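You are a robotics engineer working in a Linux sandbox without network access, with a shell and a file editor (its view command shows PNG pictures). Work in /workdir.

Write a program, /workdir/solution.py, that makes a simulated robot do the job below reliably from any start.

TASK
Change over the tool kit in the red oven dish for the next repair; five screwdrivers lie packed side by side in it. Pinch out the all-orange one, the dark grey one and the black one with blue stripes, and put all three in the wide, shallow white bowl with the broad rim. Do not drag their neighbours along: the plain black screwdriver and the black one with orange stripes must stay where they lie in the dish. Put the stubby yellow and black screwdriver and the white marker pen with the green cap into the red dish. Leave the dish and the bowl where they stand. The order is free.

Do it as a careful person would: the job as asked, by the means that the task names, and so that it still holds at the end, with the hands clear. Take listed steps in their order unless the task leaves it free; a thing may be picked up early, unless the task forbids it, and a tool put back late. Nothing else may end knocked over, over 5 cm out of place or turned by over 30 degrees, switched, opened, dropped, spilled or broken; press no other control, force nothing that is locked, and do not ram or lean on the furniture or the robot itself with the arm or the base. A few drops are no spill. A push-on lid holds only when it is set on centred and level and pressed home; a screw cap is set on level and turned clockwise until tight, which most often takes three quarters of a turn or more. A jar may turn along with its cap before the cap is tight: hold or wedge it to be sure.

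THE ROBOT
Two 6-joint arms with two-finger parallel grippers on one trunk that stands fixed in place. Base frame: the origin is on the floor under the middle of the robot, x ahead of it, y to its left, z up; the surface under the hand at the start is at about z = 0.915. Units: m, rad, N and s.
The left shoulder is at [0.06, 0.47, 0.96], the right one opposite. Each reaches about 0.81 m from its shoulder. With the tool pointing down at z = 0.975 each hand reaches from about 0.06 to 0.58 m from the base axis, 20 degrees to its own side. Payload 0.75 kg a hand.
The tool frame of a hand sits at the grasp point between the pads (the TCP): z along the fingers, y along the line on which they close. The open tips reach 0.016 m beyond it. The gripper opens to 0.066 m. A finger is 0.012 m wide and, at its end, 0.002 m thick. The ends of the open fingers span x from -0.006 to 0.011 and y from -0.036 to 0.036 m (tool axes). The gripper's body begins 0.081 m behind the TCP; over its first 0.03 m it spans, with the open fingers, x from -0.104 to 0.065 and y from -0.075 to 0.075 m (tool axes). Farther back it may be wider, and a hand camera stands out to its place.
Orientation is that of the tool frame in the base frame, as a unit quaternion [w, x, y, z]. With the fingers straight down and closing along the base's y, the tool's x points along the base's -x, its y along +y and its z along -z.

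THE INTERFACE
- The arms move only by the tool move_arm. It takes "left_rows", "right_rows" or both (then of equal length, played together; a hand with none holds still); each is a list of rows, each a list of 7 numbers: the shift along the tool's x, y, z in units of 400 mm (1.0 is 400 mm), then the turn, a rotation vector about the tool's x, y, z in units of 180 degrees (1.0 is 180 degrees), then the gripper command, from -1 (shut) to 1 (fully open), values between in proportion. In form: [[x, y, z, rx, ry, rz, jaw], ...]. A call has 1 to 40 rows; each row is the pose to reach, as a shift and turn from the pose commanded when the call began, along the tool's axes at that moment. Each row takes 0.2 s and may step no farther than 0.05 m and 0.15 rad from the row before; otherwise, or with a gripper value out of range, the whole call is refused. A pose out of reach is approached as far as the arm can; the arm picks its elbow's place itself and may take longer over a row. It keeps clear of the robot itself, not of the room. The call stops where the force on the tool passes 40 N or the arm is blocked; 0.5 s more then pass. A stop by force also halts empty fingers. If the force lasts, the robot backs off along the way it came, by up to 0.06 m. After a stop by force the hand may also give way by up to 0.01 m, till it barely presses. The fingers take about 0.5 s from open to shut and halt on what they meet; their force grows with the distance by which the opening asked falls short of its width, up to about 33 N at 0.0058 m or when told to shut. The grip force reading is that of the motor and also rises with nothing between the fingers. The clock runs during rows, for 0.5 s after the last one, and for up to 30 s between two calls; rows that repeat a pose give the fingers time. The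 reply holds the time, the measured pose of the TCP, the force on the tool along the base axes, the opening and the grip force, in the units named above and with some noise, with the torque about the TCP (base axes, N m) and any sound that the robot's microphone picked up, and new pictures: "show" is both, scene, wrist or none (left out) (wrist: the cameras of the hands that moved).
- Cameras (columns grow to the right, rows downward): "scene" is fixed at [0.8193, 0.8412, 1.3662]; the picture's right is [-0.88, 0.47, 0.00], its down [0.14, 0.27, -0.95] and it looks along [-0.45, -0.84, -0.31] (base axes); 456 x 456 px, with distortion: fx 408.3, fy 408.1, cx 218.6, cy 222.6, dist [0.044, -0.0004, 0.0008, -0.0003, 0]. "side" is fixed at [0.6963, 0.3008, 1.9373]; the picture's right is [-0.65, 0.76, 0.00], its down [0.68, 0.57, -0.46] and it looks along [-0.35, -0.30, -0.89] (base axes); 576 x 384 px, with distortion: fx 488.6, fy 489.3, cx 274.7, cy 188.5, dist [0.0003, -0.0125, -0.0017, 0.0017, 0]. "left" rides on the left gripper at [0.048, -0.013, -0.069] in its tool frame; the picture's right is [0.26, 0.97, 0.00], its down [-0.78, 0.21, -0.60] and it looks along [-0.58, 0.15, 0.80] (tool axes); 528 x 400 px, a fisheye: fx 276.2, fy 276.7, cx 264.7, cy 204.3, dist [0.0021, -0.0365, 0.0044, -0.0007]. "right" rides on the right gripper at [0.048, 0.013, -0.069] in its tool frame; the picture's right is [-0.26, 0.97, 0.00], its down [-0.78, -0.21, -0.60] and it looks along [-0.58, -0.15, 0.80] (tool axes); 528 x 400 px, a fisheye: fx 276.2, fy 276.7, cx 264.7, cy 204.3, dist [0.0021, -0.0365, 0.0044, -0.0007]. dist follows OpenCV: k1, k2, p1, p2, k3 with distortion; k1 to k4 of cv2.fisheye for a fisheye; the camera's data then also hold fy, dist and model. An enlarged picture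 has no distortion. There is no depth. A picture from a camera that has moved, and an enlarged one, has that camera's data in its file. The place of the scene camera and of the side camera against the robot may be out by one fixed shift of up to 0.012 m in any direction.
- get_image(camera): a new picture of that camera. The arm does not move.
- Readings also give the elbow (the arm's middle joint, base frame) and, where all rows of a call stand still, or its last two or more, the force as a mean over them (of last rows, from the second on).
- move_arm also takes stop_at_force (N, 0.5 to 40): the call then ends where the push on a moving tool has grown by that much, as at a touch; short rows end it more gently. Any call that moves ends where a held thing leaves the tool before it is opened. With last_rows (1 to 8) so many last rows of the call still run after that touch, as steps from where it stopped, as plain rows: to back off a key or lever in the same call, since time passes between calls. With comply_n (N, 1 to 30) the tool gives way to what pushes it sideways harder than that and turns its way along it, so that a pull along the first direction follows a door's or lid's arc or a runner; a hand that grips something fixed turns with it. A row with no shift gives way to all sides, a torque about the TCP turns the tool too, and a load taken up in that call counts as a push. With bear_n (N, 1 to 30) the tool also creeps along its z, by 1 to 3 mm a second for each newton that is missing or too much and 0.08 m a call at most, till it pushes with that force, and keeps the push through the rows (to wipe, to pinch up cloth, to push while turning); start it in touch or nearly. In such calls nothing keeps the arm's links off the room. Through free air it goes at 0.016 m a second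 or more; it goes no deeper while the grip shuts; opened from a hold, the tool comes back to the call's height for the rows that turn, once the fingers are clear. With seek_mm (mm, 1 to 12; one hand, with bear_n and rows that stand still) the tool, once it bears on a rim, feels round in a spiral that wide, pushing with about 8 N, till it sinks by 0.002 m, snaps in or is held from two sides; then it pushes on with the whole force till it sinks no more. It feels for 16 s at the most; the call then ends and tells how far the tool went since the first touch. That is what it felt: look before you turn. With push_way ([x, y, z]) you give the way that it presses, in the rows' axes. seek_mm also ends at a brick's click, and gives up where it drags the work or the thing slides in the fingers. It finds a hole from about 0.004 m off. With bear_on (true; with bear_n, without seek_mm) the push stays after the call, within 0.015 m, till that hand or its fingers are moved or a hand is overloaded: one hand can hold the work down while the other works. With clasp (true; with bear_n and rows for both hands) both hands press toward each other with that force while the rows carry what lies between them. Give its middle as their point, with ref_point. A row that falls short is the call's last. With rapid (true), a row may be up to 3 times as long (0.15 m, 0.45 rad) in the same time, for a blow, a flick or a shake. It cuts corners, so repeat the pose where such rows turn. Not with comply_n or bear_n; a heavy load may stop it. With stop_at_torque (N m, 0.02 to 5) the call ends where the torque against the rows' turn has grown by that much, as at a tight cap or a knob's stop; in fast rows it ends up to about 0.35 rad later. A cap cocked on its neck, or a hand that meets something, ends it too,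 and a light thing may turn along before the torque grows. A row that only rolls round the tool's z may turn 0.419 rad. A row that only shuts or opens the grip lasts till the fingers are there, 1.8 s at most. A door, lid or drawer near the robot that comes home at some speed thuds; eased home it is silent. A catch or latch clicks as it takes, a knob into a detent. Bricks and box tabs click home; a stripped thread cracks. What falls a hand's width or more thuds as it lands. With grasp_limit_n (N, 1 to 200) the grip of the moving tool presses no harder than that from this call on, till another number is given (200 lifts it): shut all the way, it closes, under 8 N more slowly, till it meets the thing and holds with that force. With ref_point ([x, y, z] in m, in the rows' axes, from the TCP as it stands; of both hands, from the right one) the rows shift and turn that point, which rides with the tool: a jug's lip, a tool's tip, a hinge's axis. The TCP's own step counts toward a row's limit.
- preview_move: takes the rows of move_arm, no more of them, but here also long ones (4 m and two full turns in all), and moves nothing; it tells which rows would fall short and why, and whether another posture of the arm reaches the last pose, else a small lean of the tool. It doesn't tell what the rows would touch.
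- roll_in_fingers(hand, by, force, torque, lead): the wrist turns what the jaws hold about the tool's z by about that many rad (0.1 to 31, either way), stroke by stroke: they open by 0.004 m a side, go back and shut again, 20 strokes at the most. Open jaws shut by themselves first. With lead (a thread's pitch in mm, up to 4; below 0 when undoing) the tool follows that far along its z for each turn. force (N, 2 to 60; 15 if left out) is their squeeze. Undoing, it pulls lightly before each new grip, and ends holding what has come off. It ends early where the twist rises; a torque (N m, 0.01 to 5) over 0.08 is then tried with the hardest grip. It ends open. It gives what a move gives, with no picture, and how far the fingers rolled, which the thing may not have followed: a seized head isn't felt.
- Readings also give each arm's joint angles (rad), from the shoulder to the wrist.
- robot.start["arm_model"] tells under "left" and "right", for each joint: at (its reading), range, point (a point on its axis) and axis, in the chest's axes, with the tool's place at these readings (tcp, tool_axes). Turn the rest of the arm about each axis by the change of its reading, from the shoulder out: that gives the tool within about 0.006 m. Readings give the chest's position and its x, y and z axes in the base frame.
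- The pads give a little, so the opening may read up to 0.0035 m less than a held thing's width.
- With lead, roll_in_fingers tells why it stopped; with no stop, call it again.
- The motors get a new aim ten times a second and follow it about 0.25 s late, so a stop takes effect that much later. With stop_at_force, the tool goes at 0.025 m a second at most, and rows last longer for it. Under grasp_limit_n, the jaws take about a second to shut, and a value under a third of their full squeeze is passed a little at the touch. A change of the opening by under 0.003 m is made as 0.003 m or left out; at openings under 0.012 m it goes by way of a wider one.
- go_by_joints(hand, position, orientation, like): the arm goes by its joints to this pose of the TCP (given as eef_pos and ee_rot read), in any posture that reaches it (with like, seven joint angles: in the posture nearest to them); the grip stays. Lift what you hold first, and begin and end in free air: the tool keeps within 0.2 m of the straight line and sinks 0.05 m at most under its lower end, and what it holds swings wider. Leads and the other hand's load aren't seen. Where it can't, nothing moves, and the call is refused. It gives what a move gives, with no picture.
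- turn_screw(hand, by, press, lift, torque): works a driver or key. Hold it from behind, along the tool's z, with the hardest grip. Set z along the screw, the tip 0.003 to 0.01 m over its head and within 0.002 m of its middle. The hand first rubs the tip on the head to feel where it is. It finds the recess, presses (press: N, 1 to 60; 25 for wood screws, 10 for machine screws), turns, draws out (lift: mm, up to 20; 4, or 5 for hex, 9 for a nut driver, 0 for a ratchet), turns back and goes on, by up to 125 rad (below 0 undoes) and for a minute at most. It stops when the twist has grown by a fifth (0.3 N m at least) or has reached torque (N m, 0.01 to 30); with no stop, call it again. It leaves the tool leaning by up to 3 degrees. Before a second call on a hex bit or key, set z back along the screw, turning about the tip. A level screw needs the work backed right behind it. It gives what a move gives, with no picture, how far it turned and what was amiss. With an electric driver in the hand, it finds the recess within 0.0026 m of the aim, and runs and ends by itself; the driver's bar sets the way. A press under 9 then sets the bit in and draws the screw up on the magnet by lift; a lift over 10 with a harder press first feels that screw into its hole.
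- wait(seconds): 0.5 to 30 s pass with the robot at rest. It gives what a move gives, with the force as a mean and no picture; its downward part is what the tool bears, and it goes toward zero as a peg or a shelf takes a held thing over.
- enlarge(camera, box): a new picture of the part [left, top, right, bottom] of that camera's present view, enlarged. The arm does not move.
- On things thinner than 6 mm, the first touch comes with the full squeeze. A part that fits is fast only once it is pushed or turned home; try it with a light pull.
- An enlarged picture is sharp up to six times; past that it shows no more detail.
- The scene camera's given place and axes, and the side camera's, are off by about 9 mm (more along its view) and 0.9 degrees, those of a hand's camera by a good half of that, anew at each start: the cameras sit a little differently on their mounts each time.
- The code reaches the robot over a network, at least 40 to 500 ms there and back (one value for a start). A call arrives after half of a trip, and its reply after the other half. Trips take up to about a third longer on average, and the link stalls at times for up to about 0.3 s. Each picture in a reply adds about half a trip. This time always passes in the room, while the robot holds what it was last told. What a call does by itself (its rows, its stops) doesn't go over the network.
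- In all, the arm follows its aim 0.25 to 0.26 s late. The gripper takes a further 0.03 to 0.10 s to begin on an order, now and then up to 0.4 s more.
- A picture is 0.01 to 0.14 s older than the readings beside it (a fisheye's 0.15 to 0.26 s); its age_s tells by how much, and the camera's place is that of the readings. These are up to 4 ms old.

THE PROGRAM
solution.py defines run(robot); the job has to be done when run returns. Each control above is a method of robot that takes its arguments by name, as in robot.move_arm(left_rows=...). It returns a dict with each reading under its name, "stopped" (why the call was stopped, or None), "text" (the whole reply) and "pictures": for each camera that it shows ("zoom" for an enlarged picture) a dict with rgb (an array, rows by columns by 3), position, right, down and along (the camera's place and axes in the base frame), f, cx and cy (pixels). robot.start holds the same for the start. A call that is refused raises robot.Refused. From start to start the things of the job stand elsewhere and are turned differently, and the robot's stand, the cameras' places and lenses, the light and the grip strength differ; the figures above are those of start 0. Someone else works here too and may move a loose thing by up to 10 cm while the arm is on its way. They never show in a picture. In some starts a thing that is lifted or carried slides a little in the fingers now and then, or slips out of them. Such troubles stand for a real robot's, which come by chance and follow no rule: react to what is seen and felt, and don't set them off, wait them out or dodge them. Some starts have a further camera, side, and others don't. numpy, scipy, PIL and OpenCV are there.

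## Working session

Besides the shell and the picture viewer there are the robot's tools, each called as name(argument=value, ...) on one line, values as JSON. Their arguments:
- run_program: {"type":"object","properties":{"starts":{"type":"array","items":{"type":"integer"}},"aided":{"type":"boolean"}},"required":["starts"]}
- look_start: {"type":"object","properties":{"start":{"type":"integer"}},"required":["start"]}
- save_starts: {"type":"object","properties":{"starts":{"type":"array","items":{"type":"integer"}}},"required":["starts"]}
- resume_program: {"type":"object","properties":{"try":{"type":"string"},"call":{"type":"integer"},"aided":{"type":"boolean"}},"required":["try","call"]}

Start 0 reads:
time_s: 0.0
left_eef_pos: [0.3003, 0.4697, 1.1593]
left_ee_rot: [-0.004, 0.002, 1.0, 0.001]
left_force: [-0.1, -0.1, 0.1]
left_wrist_torque: [0.01, 0.02, 0.02]
left_opening: 0.066
left_grip_force: 0.1
left_joint angles: [0.002, -0.335, 0.0, 1.58, -0.002, 1.904, -0.003]
left_elbow: [0.0181, 0.47, 1.263]
right_eef_pos: [0.2619, -0.1252, 1.1616]
right_ee_rot: [-0.003, 0.0, 1.0, -0.005]
right_force: [-0.5, 1.5, 0.5]
right_wrist_torque: [0.06, -0.01, 0.03]
right_opening: 0.066
right_grip_force: 0.0
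right_joint angles: [1.042, 0.239, 0.0, 0.906, 0.0, 2.009, 1.04]
right_elbow: [0.1251, -0.3591, 1.237]
chest position: [0.0001, -0.0001, 0.9601]
chest axes: [[1.0, -0.0002, 0.0], [0.0002, 1.0, 0.0], [0.0, 0.0, 1.0]]
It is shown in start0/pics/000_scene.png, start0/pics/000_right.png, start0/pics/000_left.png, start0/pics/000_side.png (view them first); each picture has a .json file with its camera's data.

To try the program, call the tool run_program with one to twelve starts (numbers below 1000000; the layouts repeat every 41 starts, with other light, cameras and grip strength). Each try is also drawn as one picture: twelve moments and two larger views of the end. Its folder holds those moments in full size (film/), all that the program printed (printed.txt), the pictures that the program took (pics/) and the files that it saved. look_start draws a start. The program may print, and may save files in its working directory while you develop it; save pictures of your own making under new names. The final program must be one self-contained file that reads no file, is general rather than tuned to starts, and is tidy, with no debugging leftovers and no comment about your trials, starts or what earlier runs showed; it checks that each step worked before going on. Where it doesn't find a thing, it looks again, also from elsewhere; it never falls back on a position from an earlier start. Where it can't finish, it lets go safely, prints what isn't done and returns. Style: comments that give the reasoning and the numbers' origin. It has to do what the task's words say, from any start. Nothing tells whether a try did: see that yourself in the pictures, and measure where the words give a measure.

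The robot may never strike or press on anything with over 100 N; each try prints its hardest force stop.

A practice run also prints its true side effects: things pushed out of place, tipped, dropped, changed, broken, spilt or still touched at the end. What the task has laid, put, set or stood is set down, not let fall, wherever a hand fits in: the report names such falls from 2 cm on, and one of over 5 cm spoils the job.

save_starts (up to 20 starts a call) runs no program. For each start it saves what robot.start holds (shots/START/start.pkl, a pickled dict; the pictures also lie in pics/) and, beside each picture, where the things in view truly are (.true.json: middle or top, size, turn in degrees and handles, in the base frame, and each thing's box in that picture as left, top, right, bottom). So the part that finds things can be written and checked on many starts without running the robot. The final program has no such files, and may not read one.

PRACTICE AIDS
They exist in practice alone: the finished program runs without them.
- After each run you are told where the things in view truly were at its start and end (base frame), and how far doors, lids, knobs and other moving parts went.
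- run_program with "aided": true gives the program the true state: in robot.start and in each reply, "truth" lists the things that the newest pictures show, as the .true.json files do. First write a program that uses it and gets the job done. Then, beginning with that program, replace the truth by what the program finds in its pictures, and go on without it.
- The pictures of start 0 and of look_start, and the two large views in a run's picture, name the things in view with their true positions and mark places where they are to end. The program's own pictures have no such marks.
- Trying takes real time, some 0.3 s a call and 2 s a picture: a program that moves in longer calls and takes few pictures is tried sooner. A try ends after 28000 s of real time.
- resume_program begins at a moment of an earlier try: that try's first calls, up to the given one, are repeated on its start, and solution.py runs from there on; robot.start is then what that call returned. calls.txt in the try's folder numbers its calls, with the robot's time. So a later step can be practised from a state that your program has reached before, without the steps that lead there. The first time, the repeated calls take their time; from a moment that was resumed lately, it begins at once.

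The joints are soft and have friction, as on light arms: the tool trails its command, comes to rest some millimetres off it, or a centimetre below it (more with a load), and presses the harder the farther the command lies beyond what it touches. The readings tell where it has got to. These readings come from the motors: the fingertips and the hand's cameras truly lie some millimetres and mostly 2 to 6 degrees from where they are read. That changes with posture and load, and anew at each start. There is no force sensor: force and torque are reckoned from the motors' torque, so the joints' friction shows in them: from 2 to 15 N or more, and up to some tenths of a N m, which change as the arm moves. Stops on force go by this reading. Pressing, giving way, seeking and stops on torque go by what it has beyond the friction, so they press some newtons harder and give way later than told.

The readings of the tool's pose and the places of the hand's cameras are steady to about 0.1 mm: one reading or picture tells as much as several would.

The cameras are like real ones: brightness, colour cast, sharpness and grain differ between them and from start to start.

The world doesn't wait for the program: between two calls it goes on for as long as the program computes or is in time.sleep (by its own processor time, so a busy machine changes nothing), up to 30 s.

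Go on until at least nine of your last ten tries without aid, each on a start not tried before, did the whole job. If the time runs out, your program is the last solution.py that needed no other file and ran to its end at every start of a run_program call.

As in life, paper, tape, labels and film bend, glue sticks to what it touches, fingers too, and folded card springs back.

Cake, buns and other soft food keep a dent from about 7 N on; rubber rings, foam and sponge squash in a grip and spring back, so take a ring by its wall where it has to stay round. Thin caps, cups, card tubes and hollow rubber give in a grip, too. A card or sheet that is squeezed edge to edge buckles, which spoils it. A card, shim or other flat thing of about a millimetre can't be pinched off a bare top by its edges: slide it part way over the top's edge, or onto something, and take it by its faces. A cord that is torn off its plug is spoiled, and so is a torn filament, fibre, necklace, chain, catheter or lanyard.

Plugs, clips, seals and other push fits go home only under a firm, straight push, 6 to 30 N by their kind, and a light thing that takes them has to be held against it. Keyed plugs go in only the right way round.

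```bash
cd /workdir; ls -laR . | head -50; nproc; free -g; python3 -c "import sys; print(sys.version)"; pip list 2>/dev/null
```

```text
.:
total 16
drwxr-xr-x  4 agent agent 4096 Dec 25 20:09 .
drwxr-xr-x 22 root  root  4096 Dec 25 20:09 ..
drwxr-xr-x  2 agent agent 4096 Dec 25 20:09 pics
drwxr-xr-x  3 agent agent 4096 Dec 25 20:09 start0

./pics:
total 8
drwxr-xr-x 2 agent agent 4096 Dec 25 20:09 .
drwxr-xr-x 4 agent agent 4096 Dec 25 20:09 ..

./start0:
total 12
drwxr-xr-x 3 agent agent 4096 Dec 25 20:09 .
drwxr-xr-x 4 agent agent 4096 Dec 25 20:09 ..
drwxr-xr-x 2 agent agent 4096 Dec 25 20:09 pics

./start0/pics:
total 1404
drwxr-xr-x 2 agent agent   4096 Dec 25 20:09 .
drwxr-xr-x 3 agent agent   4096 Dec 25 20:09 ..
-rw-r--r-- 1 agent agent    273 Jan  1  1970 000_left.json
-rw-r--r-- 1 agent agent 320441 Jan  1  1970 000_left.png
-rw-r--r-- 1 agent agent    277 Jan  1  1970 000_right.json
-rw-r--r-- 1 agent agent 336129 Jan  1  1970 000_right.png
-rw-r--r-- 1 agent agent    274 Jan  1  1970 000_scene.json
-rw-r--r-- 1 agent agent 352106 Jan  1  1970 000_scene.png
-rw-r--r-- 1 agent agent    277 Jan  1  1970 000_side.json
-rw-r--r-- 1 agent agent 396097 Jan  1  1970 000_side.png
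2
               total        used        free      shared  buff/cache   available
Mem:               3           0           3           0           0           3
Swap:              0           0           0
3.13.15 (main, Aug  5 2026, 12:25:43) [GCC 15.3.0]
```

View /workdir/start0/pics/000_scene.png

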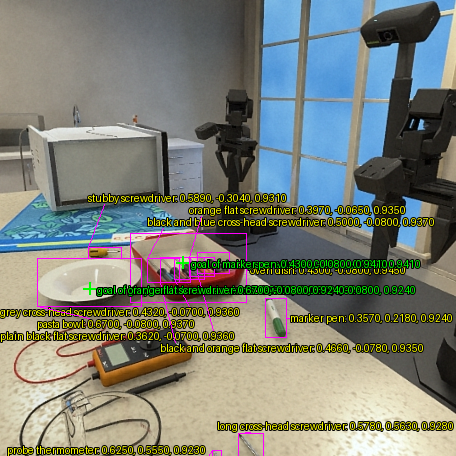

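View /workdir/start0/pics/000_right.png

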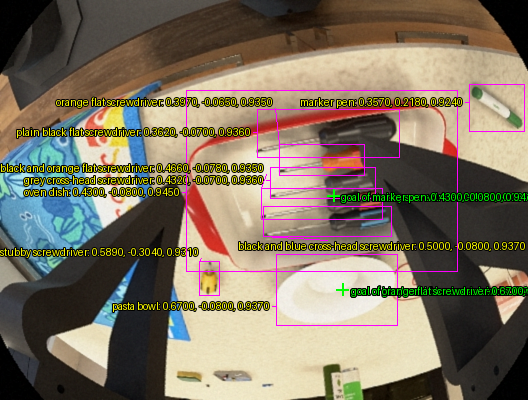

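View /workdir/start0/pics/000_left.png

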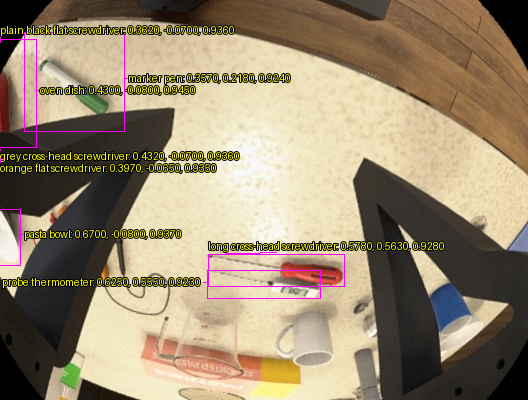

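View /workdir/start0/pics/000_side.png

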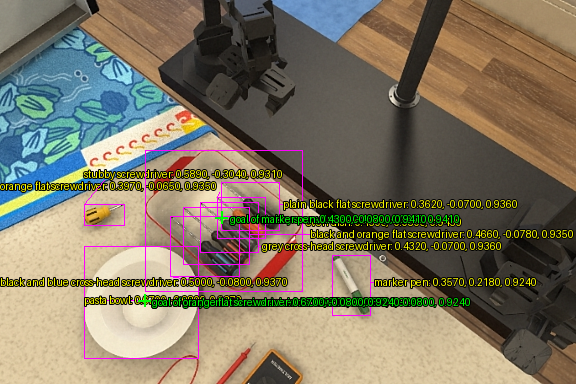

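save_starts(starts=[0,1,2,3,4,5,6,7,8,9,10,11,12,13,14,15,16,17,18,19])

```text
shots/0: start.pkl, pics/000_scene.true.json, pics/000_right.true.json, pics/000_left.true.json, pics/000_side.true.json
shots/1: start.pkl, pics/000_scene.true.json, pics/000_right.true.json, pics/000_left.true.json, pics/000_side.true.json
shots/2: start.pkl, pics/000_scene.true.json, pics/000_right.true.json, pics/000_left.true.json, pics/000_side.true.json
shots/3: start.pkl, pics/000_scene.true.json, pics/000_right.true.json, pics/000_left.true.json, pics/000_side.true.json
shots/4: start.pkl, pics/000_scene.true.json, pics/000_right.true.json, pics/000_left.true.json, pics/000_side.true.json
shots/5: start.pkl, pics/000_scene.true.json, pics/000_right.true.json, pics/000_left.true.json, pics/000_side.true.json
shots/6: start.pkl, pics/000_scene.true.json, pics/000_right.true.json, pics/000_left.true.json, pics/000_side.true.json
shots/7: start.pkl, pics/000_scene.true.json, pics/000_right.true.json, pics/000_left.true.json, pics/000_side.true.json
shots/8: start.pkl, pics/000_scene.true.json, pics/000_right.true.json, pics/000_left.true.json, pics/000_side.true.json
shots/9: start.pkl, pics/000_scene.true.json, pics/000_right.true.json, pics/000_left.true.json, pics/000_side.true.json
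shots/10: start.pkl, pics/000_scene.true.json, pics/000_right.true.json, pics/000_left.true.json, pics/000_side.true.json
shots/11: start.pkl, pics/000_scene.true.json, pics/000_right.true.json, pics/000_left.true.json, pics/000_side.true.json
shots/12: start.pkl, pics/000_scene.true.json, pics/000_right.true.json, pics/000_left.true.json, pics/000_side.true.json
shots/13: start.pkl, pics/000_scene.true.json, pics/000_right.true.json, pics/000_left.true.json, pics/000_side.true.json
shots/14: start.pkl, pics/000_scene.true.json, pics/000_right.true.json, pics/000_left.true.json, pics/000_side.true.json
shots/15: start.pkl, pics/000_scene.true.json, pics/000_right.true.json, pics/000_left.true.json, pics/000_side.true.json
shots/16: start.pkl, pics/000_scene.true.json, pics/000_right.true.json, pics/000_left.true.json, pics/000_side.true.json
shots/17: start.pkl, pics/000_scene.true.json, pics/000_right.true.json, pics/000_left.true.json, pics/000_side.true.json
shots/18: start.pkl, pics/000_scene.true.json, pics/000_right.true.json, pics/000_left.true.json, pics/000_side.true.json
shots/19: start.pkl, pics/000_scene.true.json, pics/000_right.true.json, pics/000_left.true.json, pics/000_side.true.json
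```

```bash
cd /workdir; ls shots/0 shots/0/pics; cat shots/0/pics/000_right.true.json; echo; cat shots/0/pics/000_scene.true.json; python3 -c "
import pickle
s=pickle.load(open('shots/0/start.pkl','rb'))
for k,v in s.items():
    if k=='pictures':
        for c,p in v.items(): print(c,{a:(b if a!='rgb' else b.shape) for a,b in p.items()})
    else: print(k,v)
"
```

```text
shots/0:
pics
start.pkl

shots/0/pics:
000_left.json
000_left.png
000_left.true.json
000_right.json
000_right.png
000_right.true.json
000_scene.json
000_scene.png
000_scene.true.json
000_side.json
000_side.png
000_side.true.json
{"time_s": 0.0, "things": [{"name": "grey cross-head screwdriver", "centre": [0.432, -0.07, 0.936], "size": [0.17, 0.026, 0.03], "yaw": -90.0, "tilt": 0, "foot_top_z": [0.921, 0.951], "box": [270, 167, 375, 198]}, {"name": "pasta bowl", "centre": [0.67, -0.08, 0.937], "size": [0.23, 0.226, 0.045], "yaw": -90.0, "tilt": 0, "foot_top_z": [0.915, 0.96], "box": [276, 254, 397, 325]}, {"name": "black and blue cross-head screwdriver", "centre": [0.5, -0.08, 0.937], "size": [0.2, 0.028, 0.032], "yaw": -90.0, "tilt": 0, "foot_top_z": [0.921, 0.953], "box": [263, 206, 391, 236]}, {"name": "orange flat screwdriver", "centre": [0.397, -0.065, 0.935], "size": [0.14, 0.024, 0.028], "yaw": -90.0, "tilt": 0, "foot_top_z": [0.921, 0.949], "box": [279, 144, 364, 175]}, {"name": "stubby screwdriver", "centre": [0.589, -0.304, 0.931], "size": [0.09, 0.028, 0.032], "yaw": 156.0, "tilt": 0, "foot_top_z": [0.915, 0.947], "box": [199, 261, 219, 295]}, {"name": "oven dish", "centre": [0.43, -0.08, 0.945], "size": [0.35, 0.22, 0.06], "yaw": -90.0, "tilt": 0, "foot_top_z": [0.915, 0.975], "handles": [[0.43, 0.087, 0.971], [0.43, -0.247, 0.971]], "box": [186, 90, 457, 271]}, {"name": "marker pen", "centre":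 [0.357, 0.218, 0.924], "size": [0.135, 0.02, 0.018], "yaw": 66.0, "tilt": 0, "foot_top_z": [0.915, 0.933], "box": [469, 84, 524, 131]}, {"name": "plain black flat screwdriver", "centre": [0.362, -0.07, 0.936], "size": [0.17, 0.026, 0.03], "yaw": -90.0, "tilt": 0, "foot_top_z": [0.921, 0.951], "box": [257, 109, 399, 157]}, {"name": "black and orange flat screwdriver", "centre": [0.466, -0.078, 0.935], "size": [0.195, 0.024, 0.028], "yaw": -90.0, "tilt": 0, "foot_top_z": [0.921, 0.949], "box": [261, 188, 382, 219]}, {"name": "long cross-head screwdriver", "centre": [0.578, 0.563, 0.928], "size": [0.225, 0.026, 0.03], "yaw": -87.0, "tilt": 30, "foot_top_z": [0.908, 0.947]}, {"name": "probe thermometer", "centre": [0.625, 0.555, 0.923], "size": [0.2, 0.028, 0.016], "yaw": -90.0, "tilt": 0, "foot_top_z": [0.915, 0.931]}]}
{"time_s": 0.0, "things": [{"name": "grey cross-head screwdriver", "centre": [0.432, -0.07, 0.936], "size": [0.17, 0.026, 0.03], "yaw": -90.0, "tilt": 0, "foot_top_z": [0.921, 0.951], "box": [174, 257, 204, 279]}, {"name": "pasta bowl", "centre": [0.67, -0.08, 0.937], "size": [0.23, 0.226, 0.045], "yaw": -90.0, "tilt": 0, "foot_top_z": [0.915, 0.96], "box": [37, 258, 141, 306]}, {"name": "black and blue cross-head screwdriver", "centre": [0.5, -0.08, 0.937], "size": [0.2, 0.028, 0.032], "yaw": -90.0, "tilt": 0, "foot_top_z": [0.921, 0.953], "box": [147, 258, 179, 282]}, {"name": "orange flat screwdriver", "centre": [0.397, -0.065, 0.935], "size": [0.14, 0.024, 0.028], "yaw": -90.0, "tilt": 0, "foot_top_z": [0.921, 0.949], "box": [189, 257, 214, 276]}, {"name": "stubby screwdriver", "centre": [0.589, -0.304, 0.931], "size": [0.09, 0.028, 0.032], "yaw": 156.0, "tilt": 0, "foot_top_z": [0.915, 0.947], "box": [88, 247, 121, 258]}, {"name": "oven dish", "centre":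 [0.43, -0.08, 0.945], "size": [0.35, 0.22, 0.06], "yaw": -90.0, "tilt": 0, "foot_top_z": [0.915, 0.975], "handles": [[0.43, 0.087, 0.971], [0.43, -0.247, 0.971]], "box": [130, 233, 246, 302]}, {"name": "marker pen", "centre": [0.357, 0.218, 0.924], "size": [0.135, 0.02, 0.018], "yaw": 66.0, "tilt": 0, "foot_top_z": [0.915, 0.933], "box": [265, 298, 286, 337]}, {"name": "plain black flat screwdriver", "centre": [0.362, -0.07, 0.936], "size": [0.17, 0.026, 0.03], "yaw": -90.0, "tilt": 0, "foot_top_z": [0.921, 0.951], "box": [197, 252, 229, 273]}, {"name": "black and orange flat screwdriver", "centre": [0.466, -0.078, 0.935], "size": [0.195, 0.024, 0.028], "yaw": -90.0, "tilt": 0, "foot_top_z": [0.921, 0.949], "box": [160, 257, 190, 282]}, {"name": "long cross-head screwdriver", "centre": [0.578, 0.563, 0.928], "size": [0.225, 0.026, 0.03], "yaw": -87.0, "tilt": 30, "foot_top_z": [0.908, 0.947], "box": [238, 433, 263, 462]}, {"name": "probe thermometer", "centre": [0.625, 0.555, 0.923], "size": [0.2, 0.028, 0.016], "yaw": -90.0, "tilt": 0, "foot_top_z": [0.915, 0.931], "box": [212, 450, 221, 461]}]}stopped None
text time_s: 0.0
left_eef_pos: [0.3003, 0.4697, 1.1593]
left_ee_rot: [-0.004, 0.002, 1.0, 0.001]
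left_force: [-0.1, -0.1, 0.1]
left_wrist_torque: [0.01, 0.02, 0.02]
left_opening: 0.066
left_grip_force: 0.1
left_joint angles: [0.002, -0.335, 0.0, 1.58, -0.002, 1.904, -0.003]
left_elbow: [0.0181, 0.47, 1.263]
right_eef_pos: [0.2619, -0.1252, 1.1616]
right_ee_rot: [-0.003, 0.0, 1.0, -0.005]
right_force: [-0.5, 1.5, 0.5]
right_wrist_torque: [0.06, -0.01, 0.03]
right_opening: 0.066
right_grip_force: 0.0
right_joint angles: [1.042, 0.239, 0.0, 0.906, 0.0, 2.009, 1.04]
right_elbow: [0.1251, -0.3591, 1.237]
chest position: [0.0001, -0.0001, 0.9601]
chest axes: [[1.0, -0.0002, 0.0], [0.0002, 1.0, 0.0], [0.0, 0.0, 1.0]]
time_s 0.0
left_eef_pos [0.3003, 0.4697, 1.1593]
left_ee_rot [-0.004, 0.002, 1.0, 0.001]
left_force [-0.1, -0.1, 0.1]
left_wrist_torque [0.01, 0.02, 0.02]
left_opening 0.066
left_grip_force 0.1
left_joint angles [0.002, -0.335, 0.0, 1.58, -0.002, 1.904, -0.003]
left_elbow [0.0181, 0.47, 1.263]
right_eef_pos [0.2619, -0.1252, 1.1616]
right_ee_rot [-0.003, 0.0, 1.0, -0.005]
right_force [-0.5, 1.5, 0.5]
right_wrist_torque [0.06, -0.01, 0.03]
right_opening 0.066
right_grip_force 0.0
right_joint angles [1.042, 0.239, 0.0, 0.906, 0.0, 2.009, 1.04]
right_elbow [0.1251, -0.3591, 1.237]
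chest position [0.0001, -0.0001, 0.9601]
chest axes [[1.0, -0.0002, 0.0], [0.0002, 1.0, 0.0], [0.0, 0.0, 1.0]]
scene {'position': array([0.8193, 0.8412, 1.3662]), 'right': array([-0.881 ,  0.4731,  0.    ]), 'down': array([ 0.1448,  0.2696, -0.952 ]), 'along': array([-0.4504, -0.8387, -0.3061]), 'f': 408.3, 'cx': 218.6, 'cy': 222.6, 'fy': 408.1, 'dist': array([ 0.044 , -0.0004,  0.0008, -0.0003,  0.    ]), 'model': 'radial', 'age_s': 0.063, 'rgb': (456, 456, 3)}
right {'position': array([ 0.2142, -0.111 ,  1.2312]), 'right': array([ 0.2568,  0.9664, -0.0108]), 'down': array([ 0.7785, -0.2002,  0.5949]), 'along': array([ 0.5727, -0.1612, -0.8037]), 'f': 276.2, 'cx': 264.7, 'cy': 204.3, 'fy': 276.7, 'dist': array([ 0.0021, -0.0365,  0.0044, -0.0007]), 'model': 'fisheye', 'age_s': 0.214, 'rgb': (400, 528, 3)}
left {'position': array([0.2528, 0.4574, 1.2292]), 'right': array([-0.2526,  0.9675,  0.0032]), 'down': array([0.7803, 0.2018, 0.5919]), 'along': array([ 0.5721,  0.152 , -0.806 ]), 'f': 276.2, 'cx': 264.7, 'cy': 204.3, 'fy': 276.7, 'dist': array([ 0.0021, -0.0365,  0.0044, -0.0007]), 'model': 'fisheye', 'age_s': 0.234, 'rgb': (400, 528, 3)}
side {'position': array([0.6963, 0.3008, 1.9373]), 'right': array([-0.6467,  0.7627,  0.    ]), 'down': array([ 0.6771,  0.5741, -0.4604]), 'along': array([-0.3511, -0.2977, -0.8877]), 'f': 488.6, 'cx': 274.7, 'cy': 188.5, 'fy': 489.3, 'dist': array([ 0.0003, -0.0125, -0.0017,  0.0017,  0.    ]), 'model': 'radial', 'age_s': 0.099, 'rgb': (384, 576, 3)}
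arm_model {'left': {'at': [0.00122, -0.33545, 0.0, 1.58022, -0.00157, 1.9045, -0.00332], 'range': [[-3.05433, 3.05433], [-1.81514, 1.22173], [0.0, 0.0], [0.03491, 3.10669], [-3.05433, 3.05433], [-1.8326, 2.19911], [-3.05433, 3.05433]], 'point': [[0.06, 0.47, -0.0481], [0.06, 0.47, 0.0], [0.06, 0.47, 0.0], [0.0175, 0.47, 0.3029], [0.2069, 0.4698, 0.3669], [0.3016, 0.4697, 0.399], [0.3009, 0.4699, 0.2942]], 'axis': [[0.0, 0.0, -1.0], [0.0012, 1.0, 0.0], [0.0, 0.0, 0.0], [0.0012, 1.0, 0.0], [-0.9473, 0.0011, -0.3203], [0.0007, 1.0, 0.0014], [0.0076, -0.0014, 1.0]], 'slides': [False, False, False, False, False, False, False], 'tcp': [0.3002, 0.47, 0.1992], 'tool_axes': [[-1.0, 0.0032, 0.0068], [0.0032, 1.0, 0.0014], [-0.0068, 0.0014, -1.0]]}, 'right': {'at': [1.04126, 0.23894, 0.0, 0.9053, 0.0, 2.00887, 1.04091], 'range': [[-3.05433, 3.05433], [-1.81514, 1.22173], [0.0, 0.0], [0.03491, 3.10669], [-3.05433, 3.05433], [-1.8326, 2.19911], [-3.05433, 3.05433]], 'point': [[0.06, -0.47, -0.048], [0.06, -0.47, 0.0], [0.06, -0.47, 0.0], [0.1251, -0.3588, 0.2774], [0.2171, -0.2016, 0.3601], [0.2631, -0.123, 0.4015], [0.2625, -0.1241, 0.2967]], 'axis': [[0.0, 0.0, 1.0], [-0.8631, 0.5051, 0.0], [0.0, 0.0, 0.0], [-0.8631, 0.5051, 0.0], [0.4599, 0.7857, 0.4137], [-0.863, 0.5051, -0.0001], [-0.0057, -0.01, -0.9999]], 'slides': [False, False, False, False, False, False, False], 'tcp': [0.262, -0.125, 0.2017], 'tool_axes': [[-1.0, 0.0006, 0.0049], [0.0005, 1.0, -0.01], [-0.005, -0.01, -0.9999]]}}
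```

save_starts(starts=[20,21,22,23,24,25,26,27,28,29,30,31,32,33,34,35,36,37,38,39])

```text
shots/20: start.pkl, pics/000_scene.true.json, pics/000_right.true.json, pics/000_left.true.json, pics/000_side.true.json
shots/21: start.pkl, pics/000_scene.true.json, pics/000_right.true.json, pics/000_left.true.json, pics/000_side.true.json
shots/22: start.pkl, pics/000_scene.true.json, pics/000_right.true.json, pics/000_left.true.json, pics/000_side.true.json
shots/23: start.pkl, pics/000_scene.true.json, pics/000_right.true.json, pics/000_left.true.json, pics/000_side.true.json
shots/24: start.pkl, pics/000_scene.true.json, pics/000_right.true.json, pics/000_left.true.json, pics/000_side.true.json
shots/25: start.pkl, pics/000_scene.true.json, pics/000_right.true.json, pics/000_left.true.json, pics/000_side.true.json
shots/26: start.pkl, pics/000_scene.true.json, pics/000_right.true.json, pics/000_left.true.json, pics/000_side.true.json
shots/27: start.pkl, pics/000_scene.true.json, pics/000_right.true.json, pics/000_left.true.json, pics/000_side.true.json
shots/28: start.pkl, pics/000_scene.true.json, pics/000_right.true.json, pics/000_left.true.json, pics/000_side.true.json
shots/29: start.pkl, pics/000_scene.true.json, pics/000_right.true.json, pics/000_left.true.json, pics/000_side.true.json
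shots/30: start.pkl, pics/000_scene.true.json, pics/000_right.true.json, pics/000_left.true.json, pics/000_side.true.json
shots/31: start.pkl, pics/000_scene.true.json, pics/000_right.true.json, pics/000_left.true.json, pics/000_side.true.json
shots/32: start.pkl, pics/000_scene.true.json, pics/000_right.true.json, pics/000_left.true.json, pics/000_side.true.json
shots/33: start.pkl, pics/000_scene.true.json, pics/000_right.true.json, pics/000_left.true.json, pics/000_side.true.json
shots/34: start.pkl, pics/000_scene.true.json, pics/000_right.true.json, pics/000_left.true.json, pics/000_side.true.json
shots/35: start.pkl, pics/000_scene.true.json, pics/000_right.true.json, pics/000_left.true.json, pics/000_side.true.json
shots/36: start.pkl, pics/000_scene.true.json, pics/000_right.true.json, pics/000_left.true.json, pics/000_side.true.json
shots/37: start.pkl, pics/000_scene.true.json, pics/000_right.true.json, pics/000_left.true.json, pics/000_side.true.json
shots/38: start.pkl, pics/000_scene.true.json, pics/000_right.true.json, pics/000_left.true.json, pics/000_side.true.json
shots/39: start.pkl, pics/000_scene.true.json, pics/000_right.true.json, pics/000_left.true.json, pics/000_side.true.json
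```

```bash
cd /workdir; mkdir -p tools view; cat > tools/summ.py <<'E'
import json,glob,pickle,sys
import numpy as np
def things(s):
    d={}
    for f in glob.glob(f'/workdir/shots/{s}/pics/*.true.json'):
        for t in json.load(open(f))['things']: d[t['name']]=t
    return d
if __name__=='__main__':
  for s in range(int(sys.argv[1]),int(sys.argv[2])):
    d=things(s); st=pickle.load(open(f'/workdir/shots/{s}/start.pkl','rb'))
    print('==',s,list(st['pictures']),st['left_eef_pos'],st['right_eef_pos'],st['chest position'], st['pictures']['scene']['position'])
    for n in sorted(d): 
        t=d[n]; print('   %-40s'%n,t['centre'],t['size'],t['yaw'],t['tilt'],t['foot_top_z'])
E
python3 tools/summ.py 0 8
```

```text
== 0 ['scene', 'right', 'left', 'side'] [0.3003, 0.4697, 1.1593] [0.2619, -0.1252, 1.1616] [0.0001, -0.0001, 0.9601] [0.8193 0.8412 1.3662]
   black and blue cross-head screwdriver    [0.5, -0.08, 0.937] [0.2, 0.028, 0.032] -90.0 0 [0.921, 0.953]
   black and orange flat screwdriver        [0.466, -0.078, 0.935] [0.195, 0.024, 0.028] -90.0 0 [0.921, 0.949]
   grey cross-head screwdriver              [0.432, -0.07, 0.936] [0.17, 0.026, 0.03] -90.0 0 [0.921, 0.951]
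   long cross-head screwdriver              [0.578, 0.563, 0.928] [0.225, 0.026, 0.03] -87.0 30 [0.908, 0.947]
   marker pen                               [0.357, 0.218, 0.924] [0.135, 0.02, 0.018] 66.0 0 [0.915, 0.933]
   orange flat screwdriver                  [0.397, -0.065, 0.935] [0.14, 0.024, 0.028] -90.0 0 [0.921, 0.949]
   oven dish                                [0.43, -0.08, 0.945] [0.35, 0.22, 0.06] -90.0 0 [0.915, 0.975]
   pasta bowl                               [0.67, -0.08, 0.937] [0.23, 0.226, 0.045] -90.0 0 [0.915, 0.96]
   plain black flat screwdriver             [0.362, -0.07, 0.936] [0.17, 0.026, 0.03] -90.0 0 [0.921, 0.951]
   probe thermometer                        [0.625, 0.555, 0.923] [0.2, 0.028, 0.016] -90.0 0 [0.915, 0.931]
   stubby screwdriver                       [0.589, -0.304, 0.931] [0.09, 0.028, 0.032] 156.0 0 [0.915, 0.947]
== 1 ['scene', 'right', 'left', 'side'] [0.2572, 0.1353, 1.1616] [0.262, -0.1232, 1.1623] [-0.0001, -0.0002, 0.9599] [ 0.7322 -0.7017  1.3469]
   black and blue cross-head screwdriver    [0.45, -0.03, 0.937] [0.2, 0.028, 0.032] -90.0 0 [0.921, 0.953]
   black and orange flat screwdriver        [0.416, -0.028, 0.935] [0.195, 0.024, 0.028] -90.0 0 [0.921, 0.949]Traceback (most recent call last):
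  File "/workdir/tools/summ.py", line 13, in <module>
    t=d[n]; print('   %-40s'%n,t['centre'],t['size'],t['yaw'],t['tilt'],t['foot_top_z'])
                                           ~^^^^^^^^
KeyError: 'size'
```

```bash
cd /workdir; cat > tools/mont.py <<'E'
import sys,cv2,numpy as np
def mont(files,out,cols,scale=1,labels=None):
    ims=[cv2.imread(f) if isinstance(f,str) else f for f in files]
    ims=[cv2.resize(i,None,fx=scale,fy=scale,interpolation=cv2.INTER_AREA if scale<1 else cv2.INTER_CUBIC) for i in ims]
    h=max(i.shape[0] for i in ims); w=max(i.shape[1] for i in ims)
    rows=(len(ims)+cols-1)//cols
    M=np.zeros((rows*h,cols*w,3),np.uint8)
    for k,i in enumerate(ims):
        r,c=divmod(k,cols); M[r*h:r*h+i.shape[0],c*w:c*w+i.shape[1]]=i
        if labels: cv2.putText(M,str(labels[k]),(c*w+5,r*h+18),0,0.6,(0,255,0),2)
    cv2.imwrite(out,M)
E
python3 -c "
import sys; sys.path.insert(0,'tools')
from mont import mont
mont([f'shots/{s}/pics/000_right.png' for s in range(12)],'view/a.png',3,1,list(range(12)))
mont([f'shots/{s}/pics/000_side.png' for s in range(12)],'view/b.png',3,1,list(range(12)))
mont([f'shots/{s}/pics/000_scene.png' for s in range(12)],'view/c.png',4,1,list(range(12)))
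"
```

```text
(no output)
```

```bash
cd /workdir; sed -i "s/t\['centre'\],t\['size'\],t\['yaw'\],t\['tilt'\],t\['foot_top_z'\]/{k:v for k,v in t.items() if k not in ('name','box','handles')}.values()/" tools/summ.py; python3 tools/summ.py 1 6 | sed 's/dict_values//'
```

```text
== 1 ['scene', 'right', 'left', 'side'] [0.2572, 0.1353, 1.1616] [0.262, -0.1232, 1.1623] [-0.0001, -0.0002, 0.9599] [ 0.7322 -0.7017  1.3469]
   black and blue cross-head screwdriver    ([[0.45, -0.03, 0.937], [0.2, 0.028, 0.032], -90.0, 0, [0.921, 0.953]])
   black and orange flat screwdriver        ([[0.416, -0.028, 0.935], [0.195, 0.024, 0.028], -90.0, 0, [0.921, 0.949]])
   centre right drawer                      ([[0.437, -0.191, 0.752], 'slides', [-1.0, 0.0, 0.0], 0.0, [0.0, 0.42]])
   grey cross-head screwdriver              ([[0.382, -0.02, 0.936], [0.17, 0.026, 0.03], -90.0, 0, [0.921, 0.951]])
   marker pen                               ([[0.377, 0.315, 0.924], [0.135, 0.02, 0.018], 47.0, 0, [0.915, 0.933]])
   multimeter                               ([[0.6, 0.27, 0.93], [0.084, 0.171, 0.03], -90.0, 0, [0.915, 0.945]])
   multimeter dial                          ([[0.579, 0.27, 0.95], 'turns', [0.0, 0.0, -1.0], [0.579, 0.27, 0.945], -60.0, [-60.0, 60.0]])
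   orange flat screwdriver                  ([[0.347, -0.015, 0.935], [0.14, 0.024, 0.028], -90.0, 0, [0.921, 0.949]])
   oven dish                                ([[0.38, -0.03, 0.945], [0.35, 0.22, 0.06], -90.0, 0, [0.915, 0.975]])
   pasta bowl                               ([[0.62, -0.03, 0.937], [0.23, 0.226, 0.045], -90.0, 0, [0.915, 0.96]])
   plain black flat screwdriver             ([[0.312, -0.02, 0.936], [0.17, 0.026, 0.03], -90.0, 0, [0.921, 0.951]])
   red probe                                ([[0.589, 0.195, 0.921], [0.123, 0.011, 0.012], -180.0, 1, [0.915, 0.928]])
   stubby screwdriver                       ([[0.547, -0.272, 0.931], [0.09, 0.028, 0.032], -163.0, 0, [0.915, 0.947]])
== 2 ['scene', 'right', 'left', 'side'] [0.3002, 0.4698, 1.1581] [0.2603, -0.1288, 1.1616] [-0.0, -0.0, 0.9599] [ 0.9805 -0.6133  1.2671]
   black and blue cross-head screwdriver    ([[0.45, -0.08, 0.937], [0.2, 0.028, 0.032], -90.0, 0, [0.921, 0.953]])
   black and orange flat screwdriver        ([[0.416, -0.078, 0.935], [0.195, 0.024, 0.028], -90.0, 0, [0.921, 0.949]])
   grey cross-head screwdriver              ([[0.382, -0.07, 0.936], [0.17, 0.026, 0.03], -90.0, 0, [0.921, 0.951]])
   long cross-head screwdriver              ([[0.528, 0.563, 0.928], [0.225, 0.026, 0.03], -87.0, 30, [0.908, 0.947]])
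   marker pen                               ([[0.399, 0.136, 0.924], [0.135, 0.02, 0.018], 171.0, 0, [0.915, 0.933]])
   multimeter dial                          ([[0.579, 0.22, 0.95], 'turns', [0.0, 0.0, -1.0], [0.579, 0.22, 0.945], -60.0, [-60.0, 60.0]])
   orange flat screwdriver                  ([[0.347, -0.065, 0.935], [0.14, 0.024, 0.028], -90.0, 0, [0.921, 0.949]])
   oven dish                                ([[0.38, -0.08, 0.945], [0.35, 0.22, 0.06], -90.0, 0, [0.915, 0.975]])
   pasta bowl                               ([[0.63, -0.078, 0.937], [0.23, 0.226, 0.045], 173.0, 0, [0.915, 0.96]])
   plain black flat screwdriver             ([[0.312, -0.07, 0.936], [0.17, 0.026, 0.03], -90.0, 0, [0.921, 0.951]])
   probe thermometer                        ([[0.575, 0.555, 0.923], [0.2, 0.028, 0.016], -90.0, 0, [0.915, 0.931]])
   stubby screwdriver                       ([[0.625, -0.257, 0.931], [0.09, 0.028, 0.032], 42.0, 0, [0.915, 0.947]])
== 3 ['scene', 'right', 'left', 'side'] [0.2702, 0.107, 1.162] [0.2622, -0.1243, 1.1831] [0.0, 0.0001, 0.9598] [0.7213 1.0868 1.6014]
   black and blue cross-head screwdriver    ([[0.5, -0.08, 0.937], [0.2, 0.028, 0.032], -90.0, 0, [0.921, 0.953]])
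   black and orange flat screwdriver        ([[0.466, -0.078, 0.935], [0.195, 0.024, 0.028], -90.0, 0, [0.921, 0.949]])
   grey cross-head screwdriver              ([[0.432, -0.07, 0.936], [0.17, 0.026, 0.03], -90.0, 0, [0.921, 0.951]])
   marker pen                               ([[0.336, 0.26, 0.924], [0.135, 0.02, 0.018], -156.0, 0, [0.915, 0.933]])
   multimeter dial                          ([[0.629, 0.22, 0.95], 'turns', [0.0, 0.0, -1.0], [0.629, 0.22, 0.945], -60.0, [-60.0, 60.0]])
   orange flat screwdriver                  ([[0.397, -0.065, 0.935], [0.14, 0.024, 0.028], -90.0, 0, [0.921, 0.949]])
   oven dish                                ([[0.43, -0.08, 0.945], [0.35, 0.22, 0.06], -90.0, 0, [0.915, 0.975]])
   pasta bowl                               ([[0.67, -0.08, 0.937], [0.23, 0.226, 0.045], -90.0, 0, [0.915, 0.96]])
   plain black flat screwdriver             ([[0.362, -0.07, 0.936], [0.17, 0.026, 0.03], -90.0, 0, [0.921, 0.951]])
   stubby screwdriver                       ([[0.672, -0.263, 0.931], [0.09, 0.028, 0.032], -46.0, 0, [0.915, 0.947]])
== 4 ['scene', 'right', 'left', 'side'] [0.3005, 0.4705, 1.1587] [0.2626, -0.1244, 1.1617] [0.0002, 0.0001, 0.96] [1.1092 1.06   1.5125]
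   black and blue cross-head screwdriver    ([[0.45, -0.08, 0.937], [0.2, 0.028, 0.032], -90.0, 0, [0.921, 0.953]])
   black and orange flat screwdriver        ([[0.416, -0.078, 0.935], [0.195, 0.024, 0.028], -90.0, 0, [0.921, 0.949]])
   black probe                              ([[0.589, 0.295, 0.921], [0.123, 0.011, 0.012], 180.0, 1, [0.915, 0.927]])
   grey cross-head screwdriver              ([[0.382, -0.07, 0.936], [0.17, 0.026, 0.03], -90.0, 0, [0.921, 0.951]])
   long cross-head screwdriver              ([[0.528, 0.563, 0.928], [0.225, 0.026, 0.03], -87.0, 30, [0.908, 0.947]])
   marker pen                               ([[0.412, 0.139, 0.924], [0.135, 0.02, 0.018], 11.0, 0, [0.915, 0.933]])
   multimeter                               ([[0.6, 0.22, 0.93], [0.084, 0.171, 0.03], -90.0, 0, [0.915, 0.945]])
   multimeter dial                          ([[0.579, 0.22, 0.95], 'turns', [0.0, 0.0, -1.0], [0.579, 0.22, 0.945], -60.0, [-60.0, 60.0]])
   orange flat screwdriver                  ([[0.347, -0.065, 0.935], [0.14, 0.024, 0.028], -90.0, 0, [0.921, 0.949]])
   oven dish                                ([[0.38, -0.08, 0.945], [0.35, 0.22, 0.06], -90.0, 0, [0.915, 0.975]])
   pasta bowl                               ([[0.649, -0.069, 0.937], [0.23, 0.226, 0.045], 179.0, 0, [0.915, 0.96]])
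   plain black flat screwdriver             ([[0.312, -0.07, 0.936], [0.17, 0.026, 0.03], -90.0, 0, [0.921, 0.951]])
   probe thermometer                        ([[0.575, 0.555, 0.923], [0.2, 0.028, 0.016], -90.0, 0, [0.915, 0.931]])
   stubby screwdriver                       ([[0.644, -0.27, 0.931], [0.09, 0.028, 0.032], -101.0, 0, [0.915, 0.947]])
== 5 ['scene', 'right', 'left', 'side'] [0.2566, 0.1356, 1.162] [0.2674, -0.1119, 1.1618] [-0.0001, 0.0001, 0.9602] [ 0.7974 -0.6949  1.3517]
   black and blue cross-head screwdriver    ([[0.45, -0.03, 0.937], [0.2, 0.028, 0.032], -90.0, 0, [0.921, 0.953]])
   black and orange flat screwdriver        ([[0.416, -0.028, 0.935], [0.195, 0.024, 0.028], -90.0, 0, [0.921, 0.949]])
   centre right drawer                      ([[0.437, -0.191, 0.752], 'slides', [-1.0, 0.0, 0.0], 0.0, [0.0, 0.42]])
   grey cross-head screwdriver              ([[0.382, -0.02, 0.936], [0.17, 0.026, 0.03], -90.0, 0, [0.921, 0.951]])
   marker pen                               ([[0.387, 0.29, 0.924], [0.135, 0.02, 0.018], -164.0, 0, [0.915, 0.933]])
   multimeter                               ([[0.6, 0.27, 0.93], [0.084, 0.171, 0.03], -90.0, 0, [0.915, 0.945]])
   multimeter dial                          ([[0.579, 0.27, 0.95], 'turns', [0.0, 0.0, -1.0], [0.579, 0.27, 0.945], -60.0, [-60.0, 60.0]])
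   orange flat screwdriver                  ([[0.347, -0.015, 0.935], [0.14, 0.024, 0.028], -90.0, 0, [0.921, 0.949]])
   oven dish                                ([[0.38, -0.03, 0.945], [0.35, 0.22, 0.06], -90.0, 0, [0.915, 0.975]])
   pasta bowl                               ([[0.659, -0.043, 0.937], [0.23, 0.226, 0.045], -177.0, 0, [0.915, 0.96]])
   plain black flat screwdriver             ([[0.312, -0.02, 0.936], [0.17, 0.026, 0.03], -90.0, 0, [0.921, 0.951]])
   red probe                                ([[0.589, 0.195, 0.921], [0.123, 0.011, 0.012], -180.0, 1, [0.915, 0.928]])
   stubby screwdriver                       ([[0.482, -0.251, 0.931], [0.09, 0.028, 0.032], 179.0, 0, [0.915, 0.947]])
```

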